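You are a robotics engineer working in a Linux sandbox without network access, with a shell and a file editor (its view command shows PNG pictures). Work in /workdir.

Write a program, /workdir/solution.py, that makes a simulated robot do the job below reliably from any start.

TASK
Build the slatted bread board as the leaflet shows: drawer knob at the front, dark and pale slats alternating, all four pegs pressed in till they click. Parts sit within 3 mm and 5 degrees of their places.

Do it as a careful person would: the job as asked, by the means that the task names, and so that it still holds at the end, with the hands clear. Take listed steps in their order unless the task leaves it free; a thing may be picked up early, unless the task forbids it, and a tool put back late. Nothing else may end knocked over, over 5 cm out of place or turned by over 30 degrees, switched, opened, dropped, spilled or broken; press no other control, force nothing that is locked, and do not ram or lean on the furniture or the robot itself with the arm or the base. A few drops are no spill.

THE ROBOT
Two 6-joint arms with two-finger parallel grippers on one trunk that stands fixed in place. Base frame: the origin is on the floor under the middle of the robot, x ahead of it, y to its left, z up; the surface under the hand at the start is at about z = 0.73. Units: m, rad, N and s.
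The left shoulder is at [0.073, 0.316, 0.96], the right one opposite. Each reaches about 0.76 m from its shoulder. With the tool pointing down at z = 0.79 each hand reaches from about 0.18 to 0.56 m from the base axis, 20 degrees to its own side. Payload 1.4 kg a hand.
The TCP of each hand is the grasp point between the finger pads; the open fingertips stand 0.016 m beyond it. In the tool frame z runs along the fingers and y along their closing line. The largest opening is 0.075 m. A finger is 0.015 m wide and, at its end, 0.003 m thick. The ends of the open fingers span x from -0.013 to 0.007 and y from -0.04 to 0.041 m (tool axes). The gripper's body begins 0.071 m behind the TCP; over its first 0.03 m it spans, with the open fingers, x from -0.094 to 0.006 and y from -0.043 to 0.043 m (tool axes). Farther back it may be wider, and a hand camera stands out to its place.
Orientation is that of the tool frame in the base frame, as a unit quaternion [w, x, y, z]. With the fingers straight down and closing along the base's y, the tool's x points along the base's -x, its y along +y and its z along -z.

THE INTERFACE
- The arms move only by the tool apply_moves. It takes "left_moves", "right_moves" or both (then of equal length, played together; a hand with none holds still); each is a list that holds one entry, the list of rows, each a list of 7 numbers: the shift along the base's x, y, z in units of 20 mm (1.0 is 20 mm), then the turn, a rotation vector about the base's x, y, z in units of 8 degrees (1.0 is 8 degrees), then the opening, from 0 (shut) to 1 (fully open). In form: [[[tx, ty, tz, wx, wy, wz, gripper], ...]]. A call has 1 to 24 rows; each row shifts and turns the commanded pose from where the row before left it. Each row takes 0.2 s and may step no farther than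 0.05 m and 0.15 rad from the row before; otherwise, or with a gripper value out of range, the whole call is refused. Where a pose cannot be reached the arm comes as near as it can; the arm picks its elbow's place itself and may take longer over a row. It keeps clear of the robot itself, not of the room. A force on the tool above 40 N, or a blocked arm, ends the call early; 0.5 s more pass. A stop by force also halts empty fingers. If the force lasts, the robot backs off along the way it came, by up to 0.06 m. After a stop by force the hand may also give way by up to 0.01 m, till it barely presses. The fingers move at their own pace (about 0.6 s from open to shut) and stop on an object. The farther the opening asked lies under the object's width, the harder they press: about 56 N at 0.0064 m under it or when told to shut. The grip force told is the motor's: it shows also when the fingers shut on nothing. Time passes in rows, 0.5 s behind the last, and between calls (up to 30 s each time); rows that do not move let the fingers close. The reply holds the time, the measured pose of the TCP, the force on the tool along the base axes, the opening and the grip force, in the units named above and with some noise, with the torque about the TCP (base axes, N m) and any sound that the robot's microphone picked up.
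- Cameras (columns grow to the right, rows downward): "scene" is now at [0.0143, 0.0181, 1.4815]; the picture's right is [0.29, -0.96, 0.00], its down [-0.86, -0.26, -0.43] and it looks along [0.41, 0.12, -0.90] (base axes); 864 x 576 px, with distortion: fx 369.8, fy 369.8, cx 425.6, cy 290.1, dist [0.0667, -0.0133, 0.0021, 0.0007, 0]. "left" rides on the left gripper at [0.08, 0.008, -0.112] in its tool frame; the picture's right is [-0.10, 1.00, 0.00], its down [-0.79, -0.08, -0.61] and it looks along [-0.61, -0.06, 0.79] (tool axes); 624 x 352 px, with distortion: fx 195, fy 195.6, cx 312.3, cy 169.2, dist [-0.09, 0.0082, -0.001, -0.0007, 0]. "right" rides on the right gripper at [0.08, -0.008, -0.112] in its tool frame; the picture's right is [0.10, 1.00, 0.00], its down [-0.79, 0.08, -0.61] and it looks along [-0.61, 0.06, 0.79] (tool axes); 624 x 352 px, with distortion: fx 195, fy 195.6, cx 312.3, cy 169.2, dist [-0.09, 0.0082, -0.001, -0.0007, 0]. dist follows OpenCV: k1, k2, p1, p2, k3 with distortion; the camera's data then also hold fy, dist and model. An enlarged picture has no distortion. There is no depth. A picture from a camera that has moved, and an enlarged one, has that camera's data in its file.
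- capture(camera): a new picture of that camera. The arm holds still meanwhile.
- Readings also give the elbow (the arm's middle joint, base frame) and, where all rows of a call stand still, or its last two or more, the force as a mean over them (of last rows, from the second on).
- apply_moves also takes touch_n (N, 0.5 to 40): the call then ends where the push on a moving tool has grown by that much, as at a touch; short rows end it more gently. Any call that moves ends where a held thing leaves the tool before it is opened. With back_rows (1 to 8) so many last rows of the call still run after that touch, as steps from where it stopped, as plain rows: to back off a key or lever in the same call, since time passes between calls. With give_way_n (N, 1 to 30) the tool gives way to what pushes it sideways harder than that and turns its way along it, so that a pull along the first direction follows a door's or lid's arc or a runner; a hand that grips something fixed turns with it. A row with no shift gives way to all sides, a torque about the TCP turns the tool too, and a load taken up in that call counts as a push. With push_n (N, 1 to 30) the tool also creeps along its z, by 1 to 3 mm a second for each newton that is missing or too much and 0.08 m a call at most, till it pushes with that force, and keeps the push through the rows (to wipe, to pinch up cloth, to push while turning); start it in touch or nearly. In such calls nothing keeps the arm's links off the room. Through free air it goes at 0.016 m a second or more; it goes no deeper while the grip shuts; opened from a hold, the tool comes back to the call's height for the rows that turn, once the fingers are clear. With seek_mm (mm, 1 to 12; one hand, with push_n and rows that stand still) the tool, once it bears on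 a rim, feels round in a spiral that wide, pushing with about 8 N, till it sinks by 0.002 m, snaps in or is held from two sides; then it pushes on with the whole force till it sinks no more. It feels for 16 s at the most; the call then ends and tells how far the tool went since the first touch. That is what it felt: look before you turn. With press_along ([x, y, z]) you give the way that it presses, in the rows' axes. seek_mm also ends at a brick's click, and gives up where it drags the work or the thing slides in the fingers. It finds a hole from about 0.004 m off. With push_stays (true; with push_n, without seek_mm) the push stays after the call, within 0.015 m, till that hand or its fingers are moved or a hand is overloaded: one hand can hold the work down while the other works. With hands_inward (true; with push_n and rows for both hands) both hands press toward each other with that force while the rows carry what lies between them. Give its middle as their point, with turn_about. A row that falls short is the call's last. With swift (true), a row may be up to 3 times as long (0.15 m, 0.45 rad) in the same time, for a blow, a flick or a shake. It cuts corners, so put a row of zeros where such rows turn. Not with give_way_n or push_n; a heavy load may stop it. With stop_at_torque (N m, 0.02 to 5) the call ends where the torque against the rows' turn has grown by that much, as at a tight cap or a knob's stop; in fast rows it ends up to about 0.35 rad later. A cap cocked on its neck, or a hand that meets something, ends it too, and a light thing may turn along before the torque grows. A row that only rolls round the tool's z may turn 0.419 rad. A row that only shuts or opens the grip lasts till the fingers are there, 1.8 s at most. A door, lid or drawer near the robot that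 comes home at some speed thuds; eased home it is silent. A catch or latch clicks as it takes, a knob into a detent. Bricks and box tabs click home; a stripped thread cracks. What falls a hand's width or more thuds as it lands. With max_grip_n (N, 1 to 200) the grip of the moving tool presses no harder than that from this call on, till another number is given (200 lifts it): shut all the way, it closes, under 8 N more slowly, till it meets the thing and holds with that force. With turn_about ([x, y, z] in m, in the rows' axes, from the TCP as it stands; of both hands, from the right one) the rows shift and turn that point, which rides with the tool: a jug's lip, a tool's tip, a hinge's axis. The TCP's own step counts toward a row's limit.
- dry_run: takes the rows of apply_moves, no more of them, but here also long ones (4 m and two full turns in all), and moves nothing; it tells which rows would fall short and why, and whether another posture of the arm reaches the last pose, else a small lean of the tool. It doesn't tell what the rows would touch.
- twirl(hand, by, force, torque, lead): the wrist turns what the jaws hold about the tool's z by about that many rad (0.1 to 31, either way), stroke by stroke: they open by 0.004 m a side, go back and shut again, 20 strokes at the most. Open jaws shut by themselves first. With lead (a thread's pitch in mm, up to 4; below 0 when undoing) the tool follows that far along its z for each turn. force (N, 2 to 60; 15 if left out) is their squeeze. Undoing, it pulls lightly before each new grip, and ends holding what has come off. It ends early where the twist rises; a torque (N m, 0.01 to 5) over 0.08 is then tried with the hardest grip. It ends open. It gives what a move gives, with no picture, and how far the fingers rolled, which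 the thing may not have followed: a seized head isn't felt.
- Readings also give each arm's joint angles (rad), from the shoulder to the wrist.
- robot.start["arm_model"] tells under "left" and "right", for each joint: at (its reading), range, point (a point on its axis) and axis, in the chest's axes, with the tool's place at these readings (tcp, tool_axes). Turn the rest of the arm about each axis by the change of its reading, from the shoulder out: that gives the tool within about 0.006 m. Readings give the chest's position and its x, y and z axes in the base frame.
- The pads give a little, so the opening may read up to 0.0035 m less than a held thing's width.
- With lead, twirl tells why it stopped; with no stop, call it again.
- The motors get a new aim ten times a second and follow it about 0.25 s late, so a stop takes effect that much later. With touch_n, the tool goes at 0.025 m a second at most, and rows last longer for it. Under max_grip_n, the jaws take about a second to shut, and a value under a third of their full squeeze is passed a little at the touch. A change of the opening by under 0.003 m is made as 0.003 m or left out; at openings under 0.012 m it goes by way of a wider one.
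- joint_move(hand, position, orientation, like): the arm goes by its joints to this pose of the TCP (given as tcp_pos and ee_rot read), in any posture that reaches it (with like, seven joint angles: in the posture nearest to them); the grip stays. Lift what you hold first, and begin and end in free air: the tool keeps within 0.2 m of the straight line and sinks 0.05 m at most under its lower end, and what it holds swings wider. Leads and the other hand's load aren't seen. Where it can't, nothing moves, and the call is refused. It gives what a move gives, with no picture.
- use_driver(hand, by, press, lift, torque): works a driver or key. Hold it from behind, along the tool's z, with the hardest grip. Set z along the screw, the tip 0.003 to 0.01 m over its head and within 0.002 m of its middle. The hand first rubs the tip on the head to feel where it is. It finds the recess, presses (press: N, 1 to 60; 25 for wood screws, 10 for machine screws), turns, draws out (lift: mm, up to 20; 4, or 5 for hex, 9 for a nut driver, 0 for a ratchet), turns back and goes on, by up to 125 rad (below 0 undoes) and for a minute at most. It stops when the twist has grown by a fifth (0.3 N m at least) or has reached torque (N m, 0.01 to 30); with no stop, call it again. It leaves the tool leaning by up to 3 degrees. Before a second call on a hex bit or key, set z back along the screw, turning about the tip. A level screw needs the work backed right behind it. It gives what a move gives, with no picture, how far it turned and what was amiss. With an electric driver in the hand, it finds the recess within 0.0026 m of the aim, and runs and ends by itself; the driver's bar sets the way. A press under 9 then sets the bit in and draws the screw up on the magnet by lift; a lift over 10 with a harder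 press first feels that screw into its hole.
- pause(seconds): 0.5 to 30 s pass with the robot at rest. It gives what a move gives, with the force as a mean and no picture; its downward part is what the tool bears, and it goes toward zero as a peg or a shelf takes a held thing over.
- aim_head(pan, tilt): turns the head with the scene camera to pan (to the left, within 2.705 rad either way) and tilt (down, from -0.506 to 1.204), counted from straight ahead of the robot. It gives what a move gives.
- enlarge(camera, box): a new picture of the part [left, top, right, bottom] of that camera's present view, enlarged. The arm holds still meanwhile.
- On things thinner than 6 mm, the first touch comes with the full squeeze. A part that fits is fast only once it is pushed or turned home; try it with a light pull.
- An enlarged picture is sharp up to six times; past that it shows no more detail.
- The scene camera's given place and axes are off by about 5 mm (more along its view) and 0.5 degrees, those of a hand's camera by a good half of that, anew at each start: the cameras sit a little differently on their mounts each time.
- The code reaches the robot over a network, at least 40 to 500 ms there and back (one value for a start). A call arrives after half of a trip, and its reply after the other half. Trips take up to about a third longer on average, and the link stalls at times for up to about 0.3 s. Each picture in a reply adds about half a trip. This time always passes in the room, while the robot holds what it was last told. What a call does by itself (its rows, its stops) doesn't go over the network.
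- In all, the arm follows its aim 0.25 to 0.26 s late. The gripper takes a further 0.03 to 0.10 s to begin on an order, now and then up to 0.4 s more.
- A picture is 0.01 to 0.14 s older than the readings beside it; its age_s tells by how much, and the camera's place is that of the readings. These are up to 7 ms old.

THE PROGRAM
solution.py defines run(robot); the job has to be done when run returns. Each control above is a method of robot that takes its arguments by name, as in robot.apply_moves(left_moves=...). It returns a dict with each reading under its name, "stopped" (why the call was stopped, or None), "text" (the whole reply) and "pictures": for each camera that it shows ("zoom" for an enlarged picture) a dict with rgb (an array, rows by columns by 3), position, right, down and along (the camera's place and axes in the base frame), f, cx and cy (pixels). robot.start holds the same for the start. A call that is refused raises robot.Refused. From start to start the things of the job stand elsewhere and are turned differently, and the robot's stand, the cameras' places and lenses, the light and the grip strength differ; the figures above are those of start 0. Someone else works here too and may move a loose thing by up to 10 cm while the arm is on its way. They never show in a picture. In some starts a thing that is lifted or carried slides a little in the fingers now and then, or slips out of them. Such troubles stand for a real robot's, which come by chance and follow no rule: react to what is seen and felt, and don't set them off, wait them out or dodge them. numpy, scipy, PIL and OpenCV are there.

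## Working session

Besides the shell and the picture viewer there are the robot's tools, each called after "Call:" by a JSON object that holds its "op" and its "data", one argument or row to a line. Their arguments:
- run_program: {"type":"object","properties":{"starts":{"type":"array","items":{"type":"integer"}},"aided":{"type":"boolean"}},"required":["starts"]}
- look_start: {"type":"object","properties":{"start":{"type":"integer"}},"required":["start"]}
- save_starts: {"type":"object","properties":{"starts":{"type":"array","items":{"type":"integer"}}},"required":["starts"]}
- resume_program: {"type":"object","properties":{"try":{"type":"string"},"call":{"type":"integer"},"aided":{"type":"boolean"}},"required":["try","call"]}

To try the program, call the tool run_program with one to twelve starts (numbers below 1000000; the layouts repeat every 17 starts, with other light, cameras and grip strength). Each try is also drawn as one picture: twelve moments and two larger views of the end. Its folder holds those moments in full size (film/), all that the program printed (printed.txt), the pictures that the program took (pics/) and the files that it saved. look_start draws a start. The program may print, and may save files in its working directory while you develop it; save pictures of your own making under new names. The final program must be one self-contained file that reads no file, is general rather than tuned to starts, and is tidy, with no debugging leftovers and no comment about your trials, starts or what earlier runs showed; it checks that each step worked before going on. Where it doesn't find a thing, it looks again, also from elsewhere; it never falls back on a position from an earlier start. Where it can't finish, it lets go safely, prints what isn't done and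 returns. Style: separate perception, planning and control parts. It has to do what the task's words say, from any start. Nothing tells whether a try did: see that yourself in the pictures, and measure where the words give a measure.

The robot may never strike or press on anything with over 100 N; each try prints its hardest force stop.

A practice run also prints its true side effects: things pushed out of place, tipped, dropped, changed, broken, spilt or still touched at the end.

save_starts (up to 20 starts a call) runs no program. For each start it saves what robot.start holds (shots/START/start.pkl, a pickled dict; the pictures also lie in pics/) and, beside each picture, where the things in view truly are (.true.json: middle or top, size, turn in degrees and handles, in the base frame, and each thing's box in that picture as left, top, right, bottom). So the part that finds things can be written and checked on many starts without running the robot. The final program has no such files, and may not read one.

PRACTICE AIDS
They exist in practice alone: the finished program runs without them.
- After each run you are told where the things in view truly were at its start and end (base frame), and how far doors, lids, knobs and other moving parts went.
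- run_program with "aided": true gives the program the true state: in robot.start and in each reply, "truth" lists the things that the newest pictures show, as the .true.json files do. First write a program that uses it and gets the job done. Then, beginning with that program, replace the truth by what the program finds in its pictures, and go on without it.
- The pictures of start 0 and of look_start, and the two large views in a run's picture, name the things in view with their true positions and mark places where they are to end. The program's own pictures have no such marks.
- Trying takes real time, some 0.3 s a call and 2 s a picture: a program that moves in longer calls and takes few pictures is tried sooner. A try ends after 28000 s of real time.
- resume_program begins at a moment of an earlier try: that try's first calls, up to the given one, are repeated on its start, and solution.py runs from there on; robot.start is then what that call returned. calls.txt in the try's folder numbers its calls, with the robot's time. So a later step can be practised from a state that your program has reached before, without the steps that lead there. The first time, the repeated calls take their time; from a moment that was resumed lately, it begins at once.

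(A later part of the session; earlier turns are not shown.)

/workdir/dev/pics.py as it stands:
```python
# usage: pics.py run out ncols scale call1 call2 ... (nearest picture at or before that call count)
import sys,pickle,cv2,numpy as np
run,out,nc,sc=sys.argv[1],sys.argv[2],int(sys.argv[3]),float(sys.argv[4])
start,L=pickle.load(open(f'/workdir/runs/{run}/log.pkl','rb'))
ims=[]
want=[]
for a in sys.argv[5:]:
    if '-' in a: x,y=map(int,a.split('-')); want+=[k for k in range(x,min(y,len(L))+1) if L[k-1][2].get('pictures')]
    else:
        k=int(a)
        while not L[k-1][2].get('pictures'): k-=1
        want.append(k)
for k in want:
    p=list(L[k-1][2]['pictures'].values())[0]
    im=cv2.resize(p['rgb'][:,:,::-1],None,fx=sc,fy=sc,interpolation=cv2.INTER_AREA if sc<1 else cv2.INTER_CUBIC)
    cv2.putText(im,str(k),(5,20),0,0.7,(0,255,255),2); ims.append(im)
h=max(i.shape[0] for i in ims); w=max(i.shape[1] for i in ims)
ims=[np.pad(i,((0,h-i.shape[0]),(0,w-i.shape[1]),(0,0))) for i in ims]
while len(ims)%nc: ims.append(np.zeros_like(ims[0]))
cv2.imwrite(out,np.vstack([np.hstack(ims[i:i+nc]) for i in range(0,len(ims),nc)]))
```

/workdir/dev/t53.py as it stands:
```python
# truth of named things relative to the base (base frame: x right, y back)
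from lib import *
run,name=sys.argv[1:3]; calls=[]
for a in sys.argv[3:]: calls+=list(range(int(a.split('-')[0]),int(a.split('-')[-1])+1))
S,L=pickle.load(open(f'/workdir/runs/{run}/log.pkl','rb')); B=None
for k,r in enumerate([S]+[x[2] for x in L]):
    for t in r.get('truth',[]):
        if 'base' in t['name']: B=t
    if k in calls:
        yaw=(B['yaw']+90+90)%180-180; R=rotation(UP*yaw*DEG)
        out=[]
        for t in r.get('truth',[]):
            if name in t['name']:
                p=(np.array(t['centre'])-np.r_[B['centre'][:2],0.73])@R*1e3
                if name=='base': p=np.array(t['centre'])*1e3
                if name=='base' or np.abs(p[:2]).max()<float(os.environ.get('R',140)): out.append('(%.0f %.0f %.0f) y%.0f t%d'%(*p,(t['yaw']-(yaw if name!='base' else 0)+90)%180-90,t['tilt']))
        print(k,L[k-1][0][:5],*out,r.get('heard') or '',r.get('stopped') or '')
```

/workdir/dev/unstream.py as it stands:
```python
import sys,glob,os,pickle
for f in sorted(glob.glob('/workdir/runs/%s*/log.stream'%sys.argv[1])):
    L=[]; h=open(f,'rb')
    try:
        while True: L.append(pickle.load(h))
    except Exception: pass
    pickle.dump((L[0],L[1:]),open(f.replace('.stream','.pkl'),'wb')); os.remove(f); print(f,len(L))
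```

Call:
{"op": "run_program", "data": {
  "starts": [152,153,154,155,156,157,158,159,160,161,162,163],
  "aided": true
}}

```text
start 152: the program ran to its end; ended at 1466 s after 900 calls; force stops 0; side effects: none; picture: runs/019_start152/film.png
truly, at the start (base frame, m): bread board base middle [0.433, 0.149, 0.741], turned -89.0 degrees; notched rail middle [0.33, -0.05, 0.755], turned -85.0 degrees; notched rail middle [0.336, -0.115, 0.755], turned -85.0 degrees; back rail middle [0.555, 0.481, 0.755], turned -91.0 degrees; crumb drawer middle [0.347, -0.247, 0.755], turned -85.0 degrees; dark slat middle [0.265, 0.485, 0.752], turned -91.0 degrees; pale slat middle [0.429, 0.483, 0.752], turned -91.0 degrees; dark slat middle [0.306, 0.485, 0.752], turned -91.0 degrees; pale slat middle [0.347, 0.484, 0.752], turned -91.0 degrees; dark slat middle [0.388, 0.484, 0.752], turned -91.0 degrees; pale slat middle [0.511, 0.482, 0.752], turned -91.0 degrees; dark slat middle [0.47, 0.482, 0.752], turned -91.0 degrees; keeper strip middle [0.486, -0.164, 0.75], turned 5.0 degrees; keeper strip middle [0.536, -0.16, 0.75], turned 5.0 degrees; locking peg middle [0.276, 0.345, 0.744], turned 7.0 degrees; locking peg middle [0.347, 0.303, 0.744], turned -2.0 degrees
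truly, at the end (base frame, m): bread board base middle [0.405, 0.128, 0.741], turned -88.0 degrees; notched rail middle [0.403, 0.216, 0.761], turned -88.0 degrees; notched rail middle [0.408, 0.04, 0.761], turned 91.0 degrees; back rail middle [0.507, 0.131, 0.761], turned 92.0 degrees; crumb drawer middle [0.388, 0.129, 0.761], turned -88.0 degrees; dark slat middle [0.483, 0.131, 0.772], turned 92.0 degrees; pale slat middle [0.406, 0.128, 0.772], turned 92.0 degrees; dark slat middle [0.432, 0.129, 0.772], turned 92.0 degrees; pale slat middle [0.457, 0.13, 0.772], turned 92.0 degrees; dark slat middle [0.379, 0.128, 0.772], turned 92.0 degrees; pale slat middle [0.353, 0.127, 0.772], turned 92.0 degrees; dark slat middle [0.327, 0.127, 0.772], turned 92.0 degrees; keeper strip middle [0.408, 0.041, 0.782], turned -89.0 degrees; keeper strip middle [0.403, 0.216, 0.782], turned 91.0 degrees; locking peg middle [0.506, 0.043, 0.784], turned 83.0 degrees; locking peg middle [0.502, 0.219, 0.792], turned -108.0 degrees
tion.py", line 2911, in call
    if time.time() - _T0 > LIMIT: raise RuntimeError('dev time limit')
                                  ^^^^^^^^^^^^^^^^^^^^^^^^^^^^^^^^^^^^
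RuntimeError: dev time limit

done 17 clicked 0 real 5403 MB 198

start 153: the program ran to its end; ended at 1215 s after 637 calls; force stops 0; side effects: none; picture: runs/019_start153/film.png
truly, at the start (base frame, m): bread board base middle [0.461, 0.191, 0.741], turned -89.0 degrees; notched rail middle [0.347, -0.002, 0.755], turned -92.0 degrees; notched rail middle [0.345, -0.068, 0.755], turned -92.0 degrees; back rail middle [0.548, 0.52, 0.755], turned -90.0 degrees; crumb drawer middle [0.34, -0.2, 0.755], turned -92.0 degrees; dark slat middle [0.258, 0.52, 0.752], turned -90.0 degrees; pale slat middle [0.422, 0.52, 0.752], turned -90.0 degrees; dark slat middle [0.299, 0.52, 0.752], turned -90.0 degrees; pale slat middle [0.34, 0.52, 0.752], turned -90.0 degrees; dark slat middle [0.381, 0.52, 0.752], turned -90.0 degrees; pale slat middle [0.504, 0.52, 0.752], turned -90.0 degrees; dark slat middle [0.463, 0.52, 0.752], turned -90.0 degrees; keeper strip middle [0.489, -0.135, 0.75], turned -2.0 degrees; keeper strip middle [0.539, -0.136, 0.75], turned -2.0 degrees; locking peg middle [0.28, 0.36, 0.769], turned -90.0 degrees; locking peg middle [0.35, 0.36, 0.769], turned -90.0 degrees
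truly, at the end (base frame, m): bread board base middle [0.391, 0.172, 0.741], turned -90.0 degrees; notched rail middle [0.391, 0.26, 0.761], turned -90.0 degrees; notched rail middle [0.39, 0.083, 0.761], turned 90.0 degrees; back rail middle [0.493, 0.171, 0.761], turned 89.0 degrees; crumb drawer middle [0.372, 0.173, 0.761], turned -90.0 degrees; dark slat middle [0.469, 0.172, 0.772], turned -90.0 degrees; pale slat middle [0.39, 0.172, 0.772], turned 90.0 degrees; dark slat middle [0.416, 0.171, 0.772], turned -90.0 degrees; pale slat middle [0.443, 0.172, 0.772], turned -90.0 degrees; dark slat middle [0.364, 0.172, 0.772], turned 90.0 degrees; pale slat middle [0.338, 0.171, 0.772], turned 90.0 degrees; dark slat middle [0.312, 0.173, 0.772], turned 90.0 degrees; keeper strip middle [0.39, 0.084, 0.782], turned -90.0 degrees; keeper strip middle [0.391, 0.259, 0.782], turned 90.0 degrees; locking peg middle [0.488, 0.083, 0.768], turned -82.0 degrees; locking peg middle [0.489, 0.259, 0.768], turned -90.0 degrees
done 17 clicked 4 real 4078 MB 196

start 154: the program ran to its end; ended at 1235 s after 670 calls; force stops 1, the hardest at 40 N; side effects: none; picture: runs/019_start154/film.png
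truly, at the start (base frame, m): bread board base middle [0.452, 0.078, 0.741], turned -86.0 degrees; notched rail middle [0.262, 0.076, 0.747], turned 162.0 degrees; notched rail middle [0.361, -0.154, 0.755], turned -92.0 degrees; back rail middle [0.548, 0.42, 0.755], turned -90.0 degrees; crumb drawer middle [0.357, -0.286, 0.755], turned -92.0 degrees; dark slat middle [0.258, 0.42, 0.752], turned -90.0 degrees; pale slat middle [0.422, 0.42, 0.752], turned -90.0 degrees; dark slat middle [0.299, 0.42, 0.752], turned -90.0 degrees; pale slat middle [0.34, 0.42, 0.752], turned -90.0 degrees; dark slat middle [0.381, 0.42, 0.752], turned -90.0 degrees; pale slat middle [0.504, 0.42, 0.752], turned -90.0 degrees; dark slat middle [0.463, 0.42, 0.752], turned -90.0 degrees; keeper strip middle [0.506, -0.22, 0.75], turned -2.0 degrees; keeper strip middle [0.556, -0.221, 0.75], turned -2.0 degrees; locking peg middle [0.28, 0.26, 0.769], turned -90.0 degrees; locking peg middle [0.35, 0.26, 0.769], turned -90.0 degrees
truly, at the end (base frame, m): bread board base middle [0.399, 0.076, 0.741], turned -89.0 degrees; notched rail middle [0.399, -0.012, 0.761], turned 91.0 degrees; notched rail middle [0.398, 0.164, 0.761], turned -89.0 degrees; back rail middle [0.501, 0.077, 0.761], turned 91.0 degrees; crumb drawer middle [0.381, 0.076, 0.761], turned -89.0 degrees; dark slat middle [0.477, 0.077, 0.772], turned 91.0 degrees; pale slat middle [0.398, 0.075, 0.772], turned 91.0 degrees; dark slat middle [0.425, 0.076, 0.772], turned 91.0 degrees; pale slat middle [0.451, 0.076, 0.772], turned 91.0 degrees; dark slat middle [0.372, 0.075, 0.772], turned 91.0 degrees; pale slat middle [0.346, 0.075, 0.772], turned -89.0 degrees; dark slat middle [0.32, 0.075, 0.772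], turned -89.0 degrees; keeper strip middle [0.399, -0.012, 0.782], turned 91.0 degrees; keeper strip middle [0.397, 0.163, 0.783], turned 90.0 degrees; locking peg middle [0.496, 0.165, 0.768], turned -90.0 degrees; locking peg middle [0.497, -0.011, 0.768], turned -157.0 degrees
done 17 clicked 4 real 4056 MB 195

start 155: the program ran to its end; ended at 1148 s after 782 calls; force stops 0; side effects: none; picture: runs/019_start155/film.png
truly, at the start (base frame, m): bread board base middle [0.447, 0.026, 0.741], turned -90.0 degrees; notched rail middle [0.348, -0.138, 0.755], turned -90.0 degrees; notched rail middle [0.332, -0.212, 0.755], turned -90.0 degrees; back rail middle [0.548, 0.37, 0.755], turned -90.0 degrees; crumb drawer middle [0.332, -0.344, 0.755], turned -90.0 degrees; dark slat middle [0.258, 0.37, 0.752], turned -90.0 degrees; pale slat middle [0.422, 0.37, 0.752], turned -90.0 degrees; dark slat middle [0.299, 0.37, 0.752], turned -90.0 degrees; pale slat middle [0.34, 0.37, 0.752], turned -90.0 degrees; dark slat middle [0.381, 0.37, 0.752], turned -90.0 degrees; pale slat middle [0.504, 0.37, 0.752], turned -90.0 degrees; dark slat middle [0.463, 0.37, 0.752], turned -90.0 degrees; keeper strip middle [0.478, -0.274, 0.75], turned 0.0 degrees; keeper strip middle [0.528, -0.273, 0.75], turned 0.0 degrees; locking peg middle [0.262, 0.207, 0.744], turned -62.0 degrees; locking peg middle [0.35, 0.21, 0.769], turned -90.0 degrees
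truly, at the end (base frame, m): bread board base middle [0.399, 0.023, 0.741], turned -89.0 degrees; notched rail middle [0.398, 0.111, 0.761], turned -89.0 degrees; notched rail middle [0.4, -0.065, 0.761], turned 91.0 degrees; back rail middle [0.501, 0.024, 0.761], turned 91.0 degrees; crumb drawer middle [0.381, 0.022, 0.761], turned -89.0 degrees; dark slat middle [0.426, 0.023, 0.772], turned 91.0 degrees; pale slat middle [0.4, 0.022, 0.772], turned -89.0 degrees; dark slat middle [0.477, 0.025, 0.772], turned 91.0 degrees; pale slat middle [0.452, 0.023, 0.772], turned -89.0 degrees; dark slat middle [0.374, 0.023, 0.772], turned -89.0 degrees; pale slat middle [0.347, 0.022, 0.772], turned -89.0 degrees; dark slat middle [0.321, 0.022, 0.772], turned -89.0 degrees; keeper strip middle [0.4, -0.065, 0.782], turned -89.0 degrees; keeper strip middle [0.398, 0.111, 0.783], turned -89.0 degrees; locking peg middle [0.302, -0.067, 0.768], turned 63.0 degrees; locking peg middle [0.498, -0.064, 0.768], turned 179.0 degrees
Stopped, because a peg didn't click. Not done: pressing the front left peg.
done 17 clicked 3 real 4188 MB 200

start 156: the program ran to its end; ended at 1184 s after 635 calls; force stops 0; side effects: none; picture: runs/019_start156/film.png
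truly, at the start (base frame, m): bread board base middle [0.499, 0.033, 0.741], turned -92.0 degrees; notched rail middle [0.322, 0.014, 0.747], turned -164.0 degrees; notched rail middle [0.397, -0.228, 0.755], turned 91.0 degrees; back rail middle [0.598, 0.37, 0.755], turned -90.0 degrees; crumb drawer middle [0.402, -0.349, 0.755], turned -91.0 degrees; dark slat middle [0.308, 0.37, 0.752], turned -90.0 degrees; pale slat middle [0.472, 0.37, 0.752], turned -90.0 degrees; dark slat middle [0.349, 0.37, 0.752], turned -90.0 degrees; pale slat middle [0.39, 0.37, 0.752], turned -90.0 degrees; dark slat middle [0.431, 0.37, 0.752], turned -90.0 degrees; pale slat middle [0.554, 0.37, 0.752], turned -90.0 degrees; dark slat middle [0.513, 0.37, 0.752], turned -90.0 degrees; keeper strip middle [0.55, -0.281, 0.75], turned -1.0 degrees; keeper strip middle [0.6, -0.282, 0.75], turned -1.0 degrees; locking peg middle [0.33, 0.21, 0.769], turned -90.0 degrees; locking peg middle [0.4, 0.21, 0.769], turned -90.0 degrees
truly, at the end (base frame, m): bread board base middle [0.406, 0.023, 0.741], turned -90.0 degrees; notched rail middle [0.405, 0.111, 0.761], turned -90.0 degrees; notched rail middle [0.406, -0.065, 0.761], turned 90.0 degrees; back rail middle [0.508, 0.023, 0.761], turned 90.0 degrees; crumb drawer middle [0.388, 0.024, 0.761], turned -90.0 degrees; dark slat middle [0.484, 0.024, 0.772], turned 90.0 degrees; pale slat middle [0.406, 0.023, 0.772], turned -90.0 degrees; dark slat middle [0.432, 0.023, 0.772], turned -90.0 degrees; pale slat middle [0.458, 0.023, 0.772], turned -90.0 degrees; dark slat middle [0.38, 0.023, 0.772], turned -90.0 degrees; pale slat middle [0.354, 0.022, 0.772], turned -90.0 degrees; dark slat middle [0.327, 0.022, 0.772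], turned -90.0 degrees; keeper strip middle [0.406, -0.064, 0.782], turned 90.0 degrees; keeper strip middle [0.405, 0.111, 0.782], turned 90.0 degrees; locking peg middle [0.504, -0.064, 0.768], turned 179.0 degrees; locking peg middle [0.504, 0.112, 0.768], turned -159.0 degrees
done 17 clicked 4 real 3945 MB 199

start 157: the program ran to its end; ended at 909 s after 613 calls; force stops 0; side effects: none; picture: runs/019_start157/film.png
truly, at the start (base frame, m): bread board base middle [0.502, 0.183, 0.741], turned -89.0 degrees; notched rail middle [0.289, 0.087, 0.753], turned 3.0 degrees; notched rail middle [0.401, -0.052, 0.755], turned -91.0 degrees; back rail middle [0.598, 0.52, 0.755], turned -90.0 degrees; crumb drawer middle [0.377, -0.19, 0.755], turned -70.0 degrees; dark slat middle [0.308, 0.52, 0.752], turned -90.0 degrees; pale slat middle [0.478, 0.569, 0.751], turned -95.0 degrees; dark slat middle [0.349, 0.52, 0.752], turned -90.0 degrees; pale slat middle [0.39, 0.52, 0.752], turned -90.0 degrees; dark slat middle [0.431, 0.52, 0.752], turned -90.0 degrees; pale slat middle [0.554, 0.52, 0.752], turned -90.0 degrees; dark slat middle [0.513, 0.52, 0.752], turned -90.0 degrees; keeper strip middle [0.546, -0.117, 0.75], turned -1.0 degrees; keeper strip middle [0.596, -0.118, 0.75], turned -1.0 degrees; locking peg middle [0.33, 0.36, 0.769], turned -90.0 degrees; locking peg middle [0.4, 0.36, 0.769], turned -90.0 degrees
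truly, at the end (base frame, m): bread board base middle [0.394, 0.179, 0.741], turned -90.0 degrees; notched rail middle [0.394, 0.091, 0.761], turned 90.0 degrees; notched rail middle [0.394, 0.267, 0.761], turned -90.0 degrees; back rail middle [0.495, 0.179, 0.761], turned 90.0 degrees; crumb drawer middle [0.375, 0.18, 0.761], turned -90.0 degrees; dark slat middle [0.472, 0.178, 0.772], turned -90.0 degrees; pale slat middle [0.394, 0.178, 0.772], turned 90.0 degrees; dark slat middle [0.42, 0.179, 0.772], turned -90.0 degrees; pale slat middle [0.446, 0.179, 0.772], turned -90.0 degrees; dark slat middle [0.368, 0.178, 0.772], turned -90.0 degrees; pale slat middle [0.342, 0.179, 0.772], turned -90.0 degrees; dark slat middle [0.315, 0.18, 0.772], turned -90.0 degrees; keeper strip middle [0.393, 0.091, 0.782], turned -90.0 degrees; keeper strip middle [0.394, 0.267, 0.782], turned 90.0 degrees; locking peg middle [0.492, 0.091, 0.768], turned -59.0 degrees; locking peg middle [0.492, 0.267, 0.768], turned -90.0 degrees
done 17 clicked 4 real 3362 MB 196

start 158: the program ran to its end; ended at 246 s after 152 calls; force stops 1, the hardest at 40 N; side effects: none; picture: runs/019_start158/film.png
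truly, at the start (base frame, m): bread board base middle [0.482, 0.036, 0.741], turned -89.0 degrees; notched rail middle [0.383, -0.166, 0.755], turned -86.0 degrees; notched rail middle [0.388, -0.231, 0.755], turned -86.0 degrees; back rail middle [0.598, 0.37, 0.755], turned -90.0 degrees; crumb drawer middle [0.386, -0.355, 0.755], turned 91.0 degrees; dark slat middle [0.308, 0.37, 0.752], turned -90.0 degrees; pale slat middle [0.472, 0.37, 0.752], turned -90.0 degrees; dark slat middle [0.349, 0.37, 0.752], turned -90.0 degrees; pale slat middle [0.39, 0.37, 0.752], turned -90.0 degrees; dark slat middle [0.431, 0.37, 0.752], turned -90.0 degrees; pale slat middle [0.554, 0.37, 0.752], turned -90.0 degrees; dark slat middle [0.513, 0.37, 0.752], turned -90.0 degrees; keeper strip middle [0.538, -0.282, 0.75], turned 4.0 degrees; keeper strip middle [0.588, -0.278, 0.75], turned 4.0 degrees; locking peg middle [0.33, 0.21, 0.769], turned -90.0 degrees; locking peg middle [0.4, 0.21, 0.769], turned -90.0 degrees
truly, at the end (base frame, m): bread board base middle [0.482, 0.036, 0.741], turned -89.0 degrees; notched rail middle [0.466, -0.008, 0.756], turned 81.0 degrees; notched rail middle [0.388, -0.231, 0.755], turned -86.0 degrees; back rail middle [0.598, 0.37, 0.755], turned -90.0 degrees; crumb drawer middle [0.386, -0.355, 0.755], turned 91.0 degrees; dark slat middle [0.308, 0.37, 0.752], turned -90.0 degrees; pale slat middle [0.472, 0.37, 0.752], turned -90.0 degrees; dark slat middle [0.349, 0.37, 0.752], turned -90.0 degrees; pale slat middle [0.39, 0.37, 0.752], turned -90.0 degrees; dark slat middle [0.431, 0.37, 0.752], turned -90.0 degrees; pale slat middle [0.554, 0.37, 0.752], turned -90.0 degrees; dark slat middle [0.513, 0.37, 0.752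], turned -90.0 degrees; keeper strip middle [0.538, -0.282, 0.75], turned 4.0 degrees; keeper strip middle [0.588, -0.278, 0.75], turned 4.0 degrees; locking peg middle [0.33, 0.21, 0.769], turned -90.0 degrees; locking peg middle [0.4, 0.21, 0.769], turned -90.0 degrees
Stopped, because no way was found to fit the right rail. Not done: right rail, left rail, back rail, drawer, dark slat 7, dark slat 5, dark slat 3, dark slat 1, pale slat 6, pale slat 4, pale slat 2, right keeper, left keeper, back right peg, back left peg, front right peg, front left peg, pressing the back right peg, pressing the back left peg, pressing the front right peg, pressing the front left peg.
done 0 clicked 0 real 747 MB 206

start 159: the program ran to its end; ended at 1092 s after 687 calls; force stops 0; side effects: none; picture: runs/019_start159/film.png
truly, at the start (base frame, m): bread board base middle [0.49, 0.01, 0.741], turned -92.0 degrees; notched rail middle [0.324, -0.049, 0.752], turned -179.0 degrees; notched rail middle [0.401, -0.221, 0.755], turned -94.0 degrees; back rail middle [0.598, 0.37, 0.755], turned -90.0 degrees; crumb drawer middle [0.391, -0.353, 0.755], turned -94.0 degrees; dark slat middle [0.308, 0.37, 0.752], turned -90.0 degrees; pale slat middle [0.472, 0.37, 0.752], turned -90.0 degrees; dark slat middle [0.349, 0.37, 0.752], turned -90.0 degrees; pale slat middle [0.39, 0.37, 0.752], turned -90.0 degrees; dark slat middle [0.431, 0.37, 0.752], turned -90.0 degrees; pale slat middle [0.554, 0.37, 0.752], turned -90.0 degrees; dark slat middle [0.513, 0.37, 0.752], turned -90.0 degrees; keeper strip middle [0.542, -0.294, 0.75], turned -4.0 degrees; keeper strip middle [0.592, -0.297, 0.75], turned -4.0 degrees; locking peg middle [0.33,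 0.21, 0.769], turned -90.0 degrees; locking peg middle [0.4, 0.21, 0.769], turned -90.0 degrees
truly, at the end (base frame, m): bread board base middle [0.395, 0.023, 0.741], turned -90.0 degrees; notched rail middle [0.395, -0.065, 0.761], turned 90.0 degrees; notched rail middle [0.395, 0.111, 0.761], turned -90.0 degrees; back rail middle [0.498, 0.023, 0.761], turned 90.0 degrees; crumb drawer middle [0.377, 0.022, 0.761], turned -89.0 degrees; dark slat middle [0.473, 0.023, 0.772], turned 90.0 degrees; pale slat middle [0.396, 0.024, 0.772], turned -90.0 degrees; dark slat middle [0.422, 0.023, 0.772], turned -90.0 degrees; pale slat middle [0.448, 0.023, 0.772], turned -90.0 degrees; dark slat middle [0.37, 0.024, 0.772], turned -90.0 degrees; pale slat middle [0.343, 0.023, 0.772], turned -90.0 degrees; dark slat middle [0.317, 0.024, 0.772], turned -90.0 degrees; keeper strip middle [0.395, -0.065, 0.782], turned 90.0 degrees; keeper strip middle [0.395, 0.111, 0.783], turned 90.0 degrees; locking peg middle [0.493, -0.065, 0.769], turned 180.0 degrees; locking peg middle [0.493, 0.111, 0.768], turned 180.0 degrees
done 17 clicked 4 real 3665 MB 201

start 160: the program ran to its end; ended at 442 s after 287 calls; force stops 0; side effects: none; picture: runs/019_start160/film.png
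truly, at the start (base frame, m): bread board base middle [0.503, 0.141, 0.741], turned -90.0 degrees; notched rail middle [0.398, -0.052, 0.755], turned -90.0 degrees; notched rail middle [0.398, -0.118, 0.755], turned -90.0 degrees; back rail middle [0.606, 0.483, 0.755], turned -90.0 degrees; crumb drawer middle [0.398, -0.25, 0.755], turned -90.0 degrees; dark slat middle [0.316, 0.483, 0.752], turned -90.0 degrees; pale slat middle [0.48, 0.483, 0.752], turned -90.0 degrees; dark slat middle [0.357, 0.483, 0.752], turned -90.0 degrees; pale slat middle [0.398, 0.483, 0.752], turned -90.0 degrees; dark slat middle [0.439, 0.483, 0.752], turned -90.0 degrees; pale slat middle [0.562, 0.483, 0.752], turned -90.0 degrees; dark slat middle [0.521, 0.483, 0.752], turned -90.0 degrees; keeper strip middle [0.544, -0.18, 0.75], turned 0.0 degrees; keeper strip middle [0.594, -0.18, 0.75], turned 0.0 degrees; locking peg middle [0.338, 0.323, 0.769], turned -90.0 degrees; locking peg middle [0.422, 0.314, 0.744], turned 49.0 degrees
truly, at the end (base frame, m): bread board base middle [0.396, 0.127, 0.741], turned -89.0 degrees; notched rail middle [0.398, 0.039, 0.761], turned 92.0 degrees; notched rail middle [0.394, 0.215, 0.761], turned -89.0 degrees; back rail middle [0.497, 0.13, 0.761], turned 91.0 degrees; crumb drawer middle [0.377, 0.126, 0.761], turned -88.0 degrees; dark slat middle [0.473, 0.129, 0.778], turned 91.0 degrees; pale slat middle [0.48, 0.483, 0.752], turned -90.0 degrees; dark slat middle [0.422, 0.128, 0.772], turned 92.0 degrees; pale slat middle [0.398, 0.483, 0.752], turned -90.0 degrees; dark slat middle [0.37, 0.127, 0.772], turned 92.0 degrees; pale slat middle [0.562, 0.483, 0.752], turned -90.0 degrees; dark slat middle [0.318, 0.126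, 0.772], turned -89.0 degrees; keeper strip middle [0.544, -0.18, 0.75], turned 0.0 degrees; keeper strip middle [0.594, -0.18, 0.75], turned 0.0 degrees; locking peg middle [0.338, 0.323, 0.769], turned -90.0 degrees; locking peg middle [0.421, 0.315, 0.744], turned 116.0 degrees
Stopped, because the dark isn't where it was. Not done: dark slat 7, pale slat 6, pale slat 4, pale slat 2, right keeper, left keeper, back right peg, back left peg, front right peg, front left peg, pressing the back right peg, pressing the back left peg, pressing the front right peg, pressing the front left peg.
done 7 clicked 0 real 1364 MB 197

start 161: the program ran to its end; ended at 892 s after 642 calls; force stops 0; side effects: none; picture: runs/019_start161/film.png
truly, at the start (base frame, m): bread board base middle [0.437, 0.058, 0.741], turned -88.0 degrees; notched rail middle [0.259, 0.01, 0.752], turned 1.0 degrees; notched rail middle [0.354, -0.172, 0.755], turned -95.0 degrees; back rail middle [0.548, 0.42, 0.755], turned -90.0 degrees; crumb drawer middle [0.343, -0.303, 0.755], turned -95.0 degrees; dark slat middle [0.258, 0.42, 0.752], turned -90.0 degrees; pale slat middle [0.422, 0.42, 0.752], turned -90.0 degrees; dark slat middle [0.299, 0.42, 0.752], turned -90.0 degrees; pale slat middle [0.34, 0.42, 0.752], turned -90.0 degrees; dark slat middle [0.381, 0.42, 0.752], turned -90.0 degrees; pale slat middle [0.504, 0.42, 0.752], turned -90.0 degrees; dark slat middle [0.463, 0.42, 0.752], turned -90.0 degrees; keeper strip middle [0.495, -0.245, 0.75], turned -5.0 degrees; keeper strip middle [0.545, -0.249, 0.75], turned -5.0 degrees; locking peg middle [0.28, 0.26, 0.769], turned -90.0 degrees; locking peg middle [0.35, 0.26, 0.769], turned -90.0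 degrees
truly, at the end (base frame, m): bread board base middle [0.402, 0.066, 0.741], turned -91.0 degrees; notched rail middle [0.4, -0.022, 0.761], turned 89.0 degrees; notched rail middle [0.404, 0.154, 0.761], turned -91.0 degrees; back rail middle [0.504, 0.064, 0.761], turned 89.0 degrees; crumb drawer middle [0.384, 0.067, 0.761], turned -91.0 degrees; dark slat middle [0.48, 0.065, 0.772], turned 89.0 degrees; pale slat middle [0.402, 0.067, 0.772], turned -91.0 degrees; dark slat middle [0.428, 0.066, 0.772], turned 89.0 degrees; pale slat middle [0.454, 0.066, 0.772], turned 89.0 degrees; dark slat middle [0.376, 0.067, 0.772], turned 89.0 degrees; pale slat middle [0.35, 0.067, 0.772], turned -91.0 degrees; dark slat middle [0.324, 0.068, 0.772], turned -91.0 degrees; keeper strip middle [0.4, -0.022, 0.782], turned 89.0 degrees; keeper strip middle [0.404, 0.154, 0.782], turned 89.0 degrees; locking peg middle [0.498, -0.024, 0.768], turned -171.0 degrees; locking peg middle [0.502, 0.152, 0.768], turned -172.0 degrees
done 17 clicked 4 real 3172 MB 200

start 162: the program ran to its end; ended at 1180 s after 714 calls; force stops 0; side effects: none; picture: runs/019_start162/film.png
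truly, at the start (base frame, m): bread board base middle [0.446, 0.089, 0.741], turned -92.0 degrees; notched rail middle [0.258, 0.076, 0.747], turned 179.0 degrees; notched rail middle [0.352, -0.168, 0.755], turned -90.0 degrees; back rail middle [0.548, 0.42, 0.755], turned -90.0 degrees; crumb drawer middle [0.351, -0.3, 0.755], turned -90.0 degrees; dark slat middle [0.258, 0.42, 0.752], turned -90.0 degrees; pale slat middle [0.422, 0.42, 0.752], turned -90.0 degrees; dark slat middle [0.299, 0.42, 0.752], turned -90.0 degrees; pale slat middle [0.34, 0.42, 0.752], turned -90.0 degrees; dark slat middle [0.381, 0.42, 0.752], turned -90.0 degrees; pale slat middle [0.504, 0.42, 0.752], turned -90.0 degrees; dark slat middle [0.463, 0.42, 0.752], turned -90.0 degrees; keeper strip middle [0.498, -0.23, 0.75], turned 0.0 degrees; keeper strip middle [0.548, -0.23, 0.75], turned 0.0 degrees; locking peg middle [0.28, 0.26, 0.769], turned -90.0 degrees; locking peg middle [0.35, 0.26, 0.769], turned -90.0 degrees
truly, at the end (base frame, m): bread board base middle [0.392, 0.071, 0.741], turned -89.0 degrees; notched rail middle [0.393, -0.017, 0.761], turned 91.0 degrees; notched rail middle [0.39, 0.159, 0.761], turned -89.0 degrees; back rail middle [0.494, 0.072, 0.761], turned 91.0 degrees; crumb drawer middle [0.374, 0.072, 0.761], turned -89.0 degrees; dark slat middle [0.469, 0.073, 0.772], turned 91.0 degrees; pale slat middle [0.392, 0.072, 0.772], turned -89.0 degrees; dark slat middle [0.418, 0.072, 0.772], turned 91.0 degrees; pale slat middle [0.443, 0.071, 0.772], turned 91.0 degrees; dark slat middle [0.366, 0.071, 0.772], turned 91.0 degrees; pale slat middle [0.34, 0.071, 0.772], turned -89.0 degrees; dark slat middle [0.313, 0.071, 0.772],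 turned -89.0 degrees; keeper strip middle [0.393, -0.017, 0.782], turned 91.0 degrees; keeper strip middle [0.391, 0.159, 0.782], turned 91.0 degrees; locking peg middle [0.491, -0.016, 0.768], turned -40.0 degrees; locking peg middle [0.295, -0.018, 0.769], turned -90.0 degrees
done 17 clicked 4 real 3923 MB 200

start 163: the program ran to its end; ended at 939 s after 668 calls; force stops 0; side effects: none; picture: runs/019_start163/film.png
truly, at the start (base frame, m): bread board base middle [0.489, 0.031, 0.741], turned -92.0 degrees; notched rail middle [0.378, -0.142, 0.755], turned -90.0 degrees; notched rail middle [0.377, -0.208, 0.755], turned -90.0 degrees; back rail middle [0.598, 0.37, 0.755], turned -90.0 degrees; crumb drawer middle [0.377, -0.34, 0.755], turned -90.0 degrees; dark slat middle [0.308, 0.37, 0.752], turned -90.0 degrees; pale slat middle [0.472, 0.37, 0.752], turned -90.0 degrees; dark slat middle [0.349, 0.37, 0.752], turned -90.0 degrees; pale slat middle [0.39, 0.37, 0.752], turned -90.0 degrees; dark slat middle [0.431, 0.37, 0.752], turned -90.0 degrees; pale slat middle [0.554, 0.37, 0.752], turned -90.0 degrees; dark slat middle [0.513, 0.37, 0.752], turned -90.0 degrees; keeper strip middle [0.523, -0.27, 0.75], turned 0.0 degrees; keeper strip middle [0.573, -0.27, 0.75], turned 0.0 degrees; locking peg middle [0.352, 0.191, 0.744], turned -83.0 degrees; locking peg middle [0.397, 0.195, 0.744], turned -10.0 degrees
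truly, at the end (base frame, m): bread board base middle [0.392, 0.03, 0.741], turned -88.0 degrees; notched rail middle [0.39, 0.118, 0.761], turned -88.0 degrees; notched rail middle [0.395, -0.058, 0.761], turned 92.0 degrees; back rail middle [0.494, 0.033, 0.761], turned 92.0 degrees; crumb drawer middle [0.373, 0.03, 0.761], turned -88.0 degrees; dark slat middle [0.47, 0.033, 0.772], turned 92.0 degrees; pale slat middle [0.393, 0.029, 0.772], turned -88.0 degrees; dark slat middle [0.419, 0.031, 0.772], turned -88.0 degrees; pale slat middle [0.445, 0.031, 0.772], turned -88.0 degrees; dark slat middle [0.367, 0.03, 0.772], turned -88.0 degrees; pale slat middle [0.34, 0.029, 0.772], turned -88.0 degrees; dark slat middle [0.314, 0.028, 0.772], turned -88.0 degrees; keeper strip middle [0.395, -0.058, 0.782], turned 92.0 degrees; keeper strip middle [0.389, 0.118, 0.783], turned -88.0 degrees; locking peg middle [0.488, 0.121, 0.768], turned -118.0 degrees; locking peg middle [0.297, -0.061, 0.768], turned 55.0 degrees
done 17 clicked 4 real 3535 MB 200
```

```bash
cd /workdir && python3 dev/unstream.py 019 && grep -H "SETBACK\|STOP\|blocked\|FORCED\|Error" runs/019_*/notes.txt | sed 's/runs.019_start//; s/.notes.txt//' | cut -c1-150
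```

```text
/workdir/runs/019_start152/log.stream 901
/workdir/runs/019_start153/log.stream 638
/workdir/runs/019_start154/log.stream 671
/workdir/runs/019_start155/log.stream 783
/workdir/runs/019_start156/log.stream 636
/workdir/runs/019_start157/log.stream 614
/workdir/runs/019_start158/log.stream 153
/workdir/runs/019_start159/log.stream 688
/workdir/runs/019_start160/log.stream 288
/workdir/runs/019_start161/log.stream 643
/workdir/runs/019_start162/log.stream 715
/workdir/runs/019_start163/log.stream 669
152:582 970 FORCED 1
152:686 1109 SETBACK the peg didn't go in
152:716 1166 SETBACK the keeper isn't where it was
152:737 1218 SETBACK the fingers missed the keeper
152:    if time.time() - _T0 > LIMIT: raise RuntimeError('dev time limit')
152:RuntimeError: dev time limit
153:488 943 FORCED -1
154:131 234 STOP stopped in row 6 (right hand): the held thing left the tool; the commanded pose is now the
154:131 234 SETBACK the drawer slipped out of the fingers
154:144 259 STOP stopped in row 1 (right hand): the force on the tool passed its limit at 40 N (the reading
154:506 947 FORCED 1
155:490 743 FORCED 1
155:662 977 SETBACK a peg didn't click
155:703 1037 SETBACK a peg didn't click
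155:741 1095 SETBACK a peg didn't click
155:782 1148 SETBACK a peg didn't click
156:26 53 STOP stopped in row 9 (right hand): the held thing left the tool; the commanded pose is now the
156:26 53 SETBACK the rail slipped out of the fingers
156:373 730 STOP stopped in row 5 (right hand): the force on the tool changed by as much as was asked; the 
156:490 930 FORCED 1
157:461 710 FORCED 1
158:118 183 SETBACK the rail didn't go in
158:123 191 STOP stopped in row 5 (right hand): the force on the tool changed by as much as was asked; the 
158:141 219 STOP stopped in row 4 (right hand): the force on the tool passed its limit at 40 N (the reading
158:141 219 SETBACK stopped in row 4 (right hand): the force on the tool passed its limit at 40 N (the readings are from after the stop); the commande
158:148 225 SETBACK no way was found to fit the right rail
158:152 225 SETBACK no way was found to fit the right rail
159:127 200 SETBACK the drawer isn't where it was
159:141 223 STOP stopped in row 6 (right hand): the held thing left the tool; the commanded pose is now the
159:141 223 SETBACK the drawer slipped out of the fingers
159:505 806 FORCED -1
159:549 868 STOP stopped in row 14 (left hand): the held thing left the tool; the commanded pose is now the
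159:549 868 SETBACK the peg slipped out of the fingers
159:565 895 STOP stopped in row 4 (left hand): the held thing left the tool; the commanded pose is now the 
159:565 895 SETBACK the peg slipped out of the fingers
160:265 390 SETBACK a part isn't in its place
160:269 390 SETBACK no way was found to fit the dark slat 7
160:275 414 SETBACK a dark has been moved
160:284 436 SETBACK the dark isn't where it was
161:497 713 FORCED -1
162:473 806 SETBACK the peg didn't go in
162:551 918 FORCED 1
163:505 719 FORCED 1
163:551 775 STOP stopped in row 5 (left hand): the force on the tool changed by as much as was asked; the c
```

```bash
cd /workdir && cut -c1-170 runs/019_start158/notes.txt | grep -v "^[0-9]* [0-9]* try" | head -120
```

```text
11 9 MOVE right rail right 6.69 0 True w 24.00 p 0.00
19 34 seen rail 0.77 0.77 [-0.2 -0.6  0.  -0.  -0.  -0.2]
21 37 seen rail 0.81 0.82 [-0.1  0.3  0.  -0.  -0.   0. ]
23 41 shut 23.70 [-0.8  0.5  0.6  0.2 -0.1  0.1]
25 43 held 0.42 [92] [-0.1  0.  -0.3  0.1 -0.2 -0.2]
25 43 slid? 0.69 [96] [-0.3 -1.2 -0.   4.3 -0.3  3.1]
27 47 look? 0.25 414 [ 1.7  8.9  0.9  0.6 -0.2  0.3]
27 47 held 0.61 [95] [ 0.  -0.2 -0.2  0.1 -0.  -0.2]
27 47 slid? 0.86 [105] [-0.4 -1.5  0.5  4.2  1.1 -2.8]
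32 55 REACH
33 56 REACH
34 57 REACH
35 58 REACH
36 59 REACH
37 60 REACH
38 61 REACH
39 62 REACH
40 63 REACH
41 64 REACH
42 65 REACH
43 66 REACH
44 66 REACH
45 67 REACH
46 69 MOVE right rail right 1.75 0 False w 24.00 p 10.00
54 81 look? 0.28 577 [-3.2  2.7  3.3 -1.1 -0.9  0.2]
54 81 seen rail 0.75 0.75 [10.3  2.2  0.  -0.   0.   1. ]
56 83 seen rail 0.58 0.58 [ 0.4  0.7 -0.  -0.   0.  -0.1]
58 86 shut 23.70 [ 0.1  0.5  0.4 -0.2  0.1  0.1]
60 88 held 0.29 [102] [-1.3 -0.3 -0.6 -0.  -0.6  0.7]
60 88 slid? 0.45 [98] [-1.  -0.8 -0.8  2.3 -1.3  3.9]
62 94 look? 0.35 820 [-7.8 -1.   1.3  0.2  0.9  1.6]
62 94 seen base 0.74 0.73 [ 0.6 -1.   0.   0.  -0.   0. ]
63 94 second [  1. 283.] [0.5 0.7 0.5]
63 94 held 0.29 [103   0] [-0.5 -0.1 -1.1  0.  -1.5  0.2]
63 94 slid? 0.60 [100   0] [-0.7 -1.1 -0.9  2.5 -1.7  3.4]
65 98 seen base 0.94 0.94 [-0.7 -1.2  0.   0.   0.   0.1]
66 98 second [  1. 278.] [-0.3  1.7  0. ]
66 98 held 0.57 [147   0] [-0.3 -0.1  0.5  0.1  0.1  0.1]
66 98 slid? 0.73 [141   0] [-3.1 -0.8  2.5 -1.4  2.3  0.3]
69 102 aimed [ 0.2  0.6  0.1  0.1  0.4 -0.6]
70 104 felt [-0.8  0.6  6.9 -0.9  0.1  6.6]
71 104 gate 2.50 [ 2.4 -0.5  9.1  2.4 -0.2  9.1  2.4 -0.5  9.1]
73 114 felt [1.1 1.6 7.9 1.  1.3 6.3]
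74 114 gate 2.50 [3.8 1.2 9.3 3.8 1.6 8.9 3.9 1.3 9.3]
77 118 seen base 0.85 0.85 [ 0.6  1.6  0.   0.  -0.  -0.1]
78 118 second [  1. 279.] [0.5 0.3 0.4]
78 118 held 0.66 [107   0] [-0.8 -0.1  0.5 -0.1  0.9  0. ]
78 118 slid? 0.66 [110   0] [-0.7 -0.3  0.5 -0.7  0.9 -0.1]
80 121 seen base 0.94 0.94 [ 0.4 -0.  -0.   0.  -0.  -0. ]
81 121 second [  1. 265.] [0.9 0.4 0.1]
81 121 held 0.69 [152   0] [ 0.2 -0.1  0.   0.  -0.1 -0.3]
81 121 slid? 0.66 [152   0] [ 0.4 -0.5 -0.1 -0.4 -0.2 -0.6]
84 125 aimed [ 0.8 -0.2  0.1  0.7 -0.3  0. ]
85 127 felt [-0.4  0.7  7.1 -0.4  0.2  7.5]
86 127 gate 2.80 [1.  1.3 9.9 1.  1.2 9.9 1.  1.3 9.9]
88 137 felt [-0.2  1.3  7.1 -0.3 -0.2  7.5]
89 137 gate 2.80 [0.9 1.8 9.7 0.8 1.5 9.9 0.8 1.9 9.7]
92 141 seen base 0.83 0.83 [-0.3  0.5 -0.   0.  -0.  -0. ]
93 141 second [  1. 278.] [ 0.6 -0.1  0.7]
93 141 held 0.64 [109   0] [-0.5 -0.2  0.2 -0.   0.6 -0. ]
93 141 slid? 0.70 [110   0] [-0.4 -0.7  0.1 -0.4  0.6 -0.4]
95 144 seen base 0.93 0.93 [ 0.3 -0.4 -0.   0.  -0.   0. ]
96 144 second [  1. 255.] [0.9 0.4 0.2]
96 144 held 0.71 [155   0] [ 0.4 -0.1 -0.1  0.  -0.2 -0.3]
99 148 aimed [ 0.4 -0.4  1.3  0.3 -0.5  0.5]
100 150 felt [-0.  -0.8  7.8 -0.2 -1.   7. ]
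101 150 gate 3.10 [ 1.6 -0.6 10.   1.6 -0.4  9.5  1.7 -0.7 10. ]
103 160 felt [-0.   0.3  7.6 -0.1 -0.3  7.2]
104 160 gate 3.10 [1.6 0.3 9.8 1.5 0.4 9.3 1.6 0.3 9.8]
107 164 seen base 0.84 0.84 [-0.6  0.4  0.   0.  -0.  -0. ]
108 164 second [  1. 267.] [ 0.4 -0.   0.5]
108 164 held 0.66 [113   0] [-0.5 -0.1  0.1 -0.1  1.2  0. ]
108 164 slid? 0.66 [114   0] [-0.4 -0.7  0.  -0.1  1.3 -0.6]
110 166 seen base 0.90 0.91 [-0.3 -0.   0.   0.   0.   0. ]
111 166 second [  1. 253.] [ 0.1 -0.   0.3]
111 166 held 0.68 [155   0] [ 0.4 -0.1 -0.1 -0.1 -0.1 -0.2]
111 166 slid? 0.73 [154   0] [ 0.6 -1.1 -0.3 -0.4 -0.2 -1.1]
112 169 aimed [ 0.1 -0.2 -0.5 -0.1  0.4 -0.3]
113 171 felt [-0.6 -0.3  6.2 -0.8 -0.   6.9]
114 171 gate 3.40 [0.7 0.6 9.7 0.7 0.9 9.7 0.7 0.6 9.7]
116 181 felt [0.7 1.4 7.1 0.5 0.8 6.4]
117 181 gate 3.40 [1.5 2.1 9.8 1.5 2.2 9.5 1.6 2.2 9.7]
118 183 SETBACK the rail didn't go in
122 188 held 0.67 [110] [ 0.2 -0.1 -0.4  0.   0.7 -0.2]
122 188 slid? 0.69 [114] [ 1.  -0.6 -0.9  0.7  0.4 -1. ]
123 191 STOP stopped in row 5 (right hand): the force on the tool changed by as much as was asked; the 
130 199 board 0.92 [-0.   0.1  0.  -0.   0.  -0. ] [-0.1 -0.   0. ]
130 199 MOVE left rail right 6.65 0 True w 24.00 p 15.00
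138 214 seen rail 0.91 0.91 [-0.5  0.6  0.7 -0.   0.6 -0.2]
140 216 seen rail 0.91 0.91 [-0.1 -0.4 -0.3 -0.1  0.  -0. ]
141 219 STOP stopped in row 4 (right hand): the force on the tool passed its limit at 40 N (the reading
141 219 SETBACK stopped in row 4 (right hand): the force on the tool passed its limit at 40 N (the readings are from after the stop); the commanded pose is now the measur
148 225 board 0.82 [0.1 0.  0.  0.  0.  0. ] [0.1 0.  0. ]
148 225 gone rail [  0.1 558. ] 0 [462.9 -35.  761.4]
148 225 found rail [466.4 -14.5 756.1] 91.46 [-57.3  -0.   -0. ]
148 225 SETBACK no way was found to fit the right rail
152 225 board 0.88 [-0. -0.  0.  0.  0.  0.] [-0. -0.  0.]
152 225 SETBACK no way was found to fit the right rail
```

```bash
cd /workdir/dev && R=900 python3 t53.py 019_start158 notched 21-30 44-47 54-72 118-146 | cut -c1-160; python3 pics.py 019_start158 ../tmp/a.png 3 0.8 19 25 27 54 60 62 65 71 122
```

```text
21 enlar (200 -103 25) y3 t0 (265 -99 25) y3 t0  
22 apply (200 -103 25) y3 t0 (265 -99 25) y3 t0  
23 apply (204 -103 25) y4 t1 (265 -99 25) y3 t0  
24 apply (205 -104 68) y4 t1 (265 -99 25) y3 t0  
25 enlar (205 -104 68) y4 t1 (265 -99 25) y3 t0  
26 apply (36 -60 52) y-64 t4 (265 -99 25) y3 t0  
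27 enlar (36 -60 52) y-64 t4 (265 -99 25) y3 t0  
28 apply (23 -62 54) y-61 t6 (265 -99 25) y3 t0  
29 apply (25 -65 50) y-61 t6 (265 -99 25) y3 t0  
30 apply (23 -65 32) y-61 t7 (265 -99 25) y3 t0  
44 apply (25 -68 31) y-60 t0 (265 -99 25) y3 t0  
45 apply (25 -68 31) y-60 t0 (265 -99 25) y3 t0  
46 apply (25 -68 31) y-60 t0 (265 -99 25) y3 t0  
47 apply (25 -68 31) y-60 t0 (265 -99 25) y3 t0  
54 enlar (25 -68 31) y-60 t0 (265 -99 25) y3 t0  
55 apply (25 -68 31) y-60 t0 (265 -99 25) y3 t0  
56 enlar (25 -68 31) y-60 t0 (265 -99 25) y3 t0  
57 apply (25 -68 31) y-60 t0 (265 -99 25) y3 t0  
58 apply (22 -63 32) y-60 t0 (265 -99 25) y3 t0  
59 apply (23 -64 74) y-60 t0 (265 -99 25) y3 t0  
60 enlar (23 -64 74) y-60 t0 (265 -99 25) y3 t0  
61 apply (93 14 55) y0 t1 (265 -99 25) y3 t0  
62 enlar (93 14 55) y0 t1 (265 -99 25) y3 t0  
63 enlar (93 14 55) y0 t1 (265 -99 25) y3 t0  
64 apply (97 -2 43) y-4 t3 (265 -99 25) y3 t0  
65 enlar (97 -2 43) y-4 t3 (265 -99 25) y3 t0  
66 enlar (97 -2 43) y-4 t3 (265 -99 25) y3 t0  
67 apply (96 -1 39) y-4 t1 (265 -99 25) y3 t0  
68 apply (96 0 40) y-4 t1 (265 -99 25) y3 t0  
69 apply (95 1 40) y-4 t1 (265 -99 25) y3 t0  
70 apply (95 1 39) y-4 t1 (265 -99 25) y3 t0  
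71 enlar (95 1 39) y-4 t1 (265 -99 25) y3 t0  
72 apply (93 2 40) y-3 t1 (265 -99 25) y3 t0  
118 apply (94 -1 41) y-3 t1 (265 -99 25) y3 t0  
119 apply (94 -1 40) y-3 t1 (265 -99 25) y3 t0  
120 apply (94 -1 72) y-3 t1 (265 -99 25) y3 t0  
121 apply (62 -18 52) y-4 t1 (265 -99 25) y3 t0  
122 enlar (62 -18 52) y-4 t1 (265 -99 25) y3 t0  
123 apply (62 -18 31) y-4 t1 (265 -99 25) y3 t0  stopped in row 5 (right hand): the force on the tool changed by as much as was asked; the commanded pose now li
124 apply (62 -18 31) y-4 t0 (265 -99 25) y3 t0  
125 apply (62 -18 31) y-4 t0 (265 -99 25) y3 t0  
126 apply (62 -18 31) y-4 t0 (265 -99 25) y3 t0  
127 enlar (62 -18 31) y-4 t0 (265 -99 25) y3 t0  
128 enlar (62 -18 31) y-4 t0 (265 -99 25) y3 t0  
129 enlar (62 -18 31) y-4 t0 (265 -99 25) y3 t0  
130 enlar (62 -18 31) y-4 t0 (265 -99 25) y3 t0  
131 apply (62 -18 31) y-4 t0 (265 -99 25) y3 t0  
132 enlar (62 -18 31) y-4 t0 (265 -99 25) y3 t0  
133 enlar (62 -18 31) y-4 t0 (265 -99 25) y3 t0  
134 apply (62 -18 31) y-4 t0 (265 -99 25) y3 t0  
135 enlar (62 -18 31) y-4 t0 (265 -99 25) y3 t0  
136 enlar (62 -18 31) y-4 t0 (265 -99 25) y3 t0  
137 apply (62 -18 31) y-4 t0 (265 -99 25) y3 t0  
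138 enlar (62 -18 31) y-4 t0 (265 -99 25) y3 t0  
139 apply (62 -18 31) y-4 t0 (265 -99 25) y3 t0  
140 enlar (62 -18 31) y-4 t0 (265 -99 25) y3 t0  
141 apply (50 -17 34) y-1 t50 (265 -99 25) y3 t0  stopped in row 4 (right hand): the force on the tool passed its limit at 40 N (the readings are from after the
142 apply (50 -17 34) y-1 t50 (265 -99 25) y3 t0  
143 apply (44 -17 26) y-10 t90 (265 -99 25) y3 t0  
144 apply (44 -17 26) y-10 t90 (265 -99 25) y3 t0  
145 enlar (44 -17 26) y-10 t90 (265 -99 25) y3 t0  
146 enlar (44 -17 26) y-10 t90 (265 -99 25) y3 t0  
```

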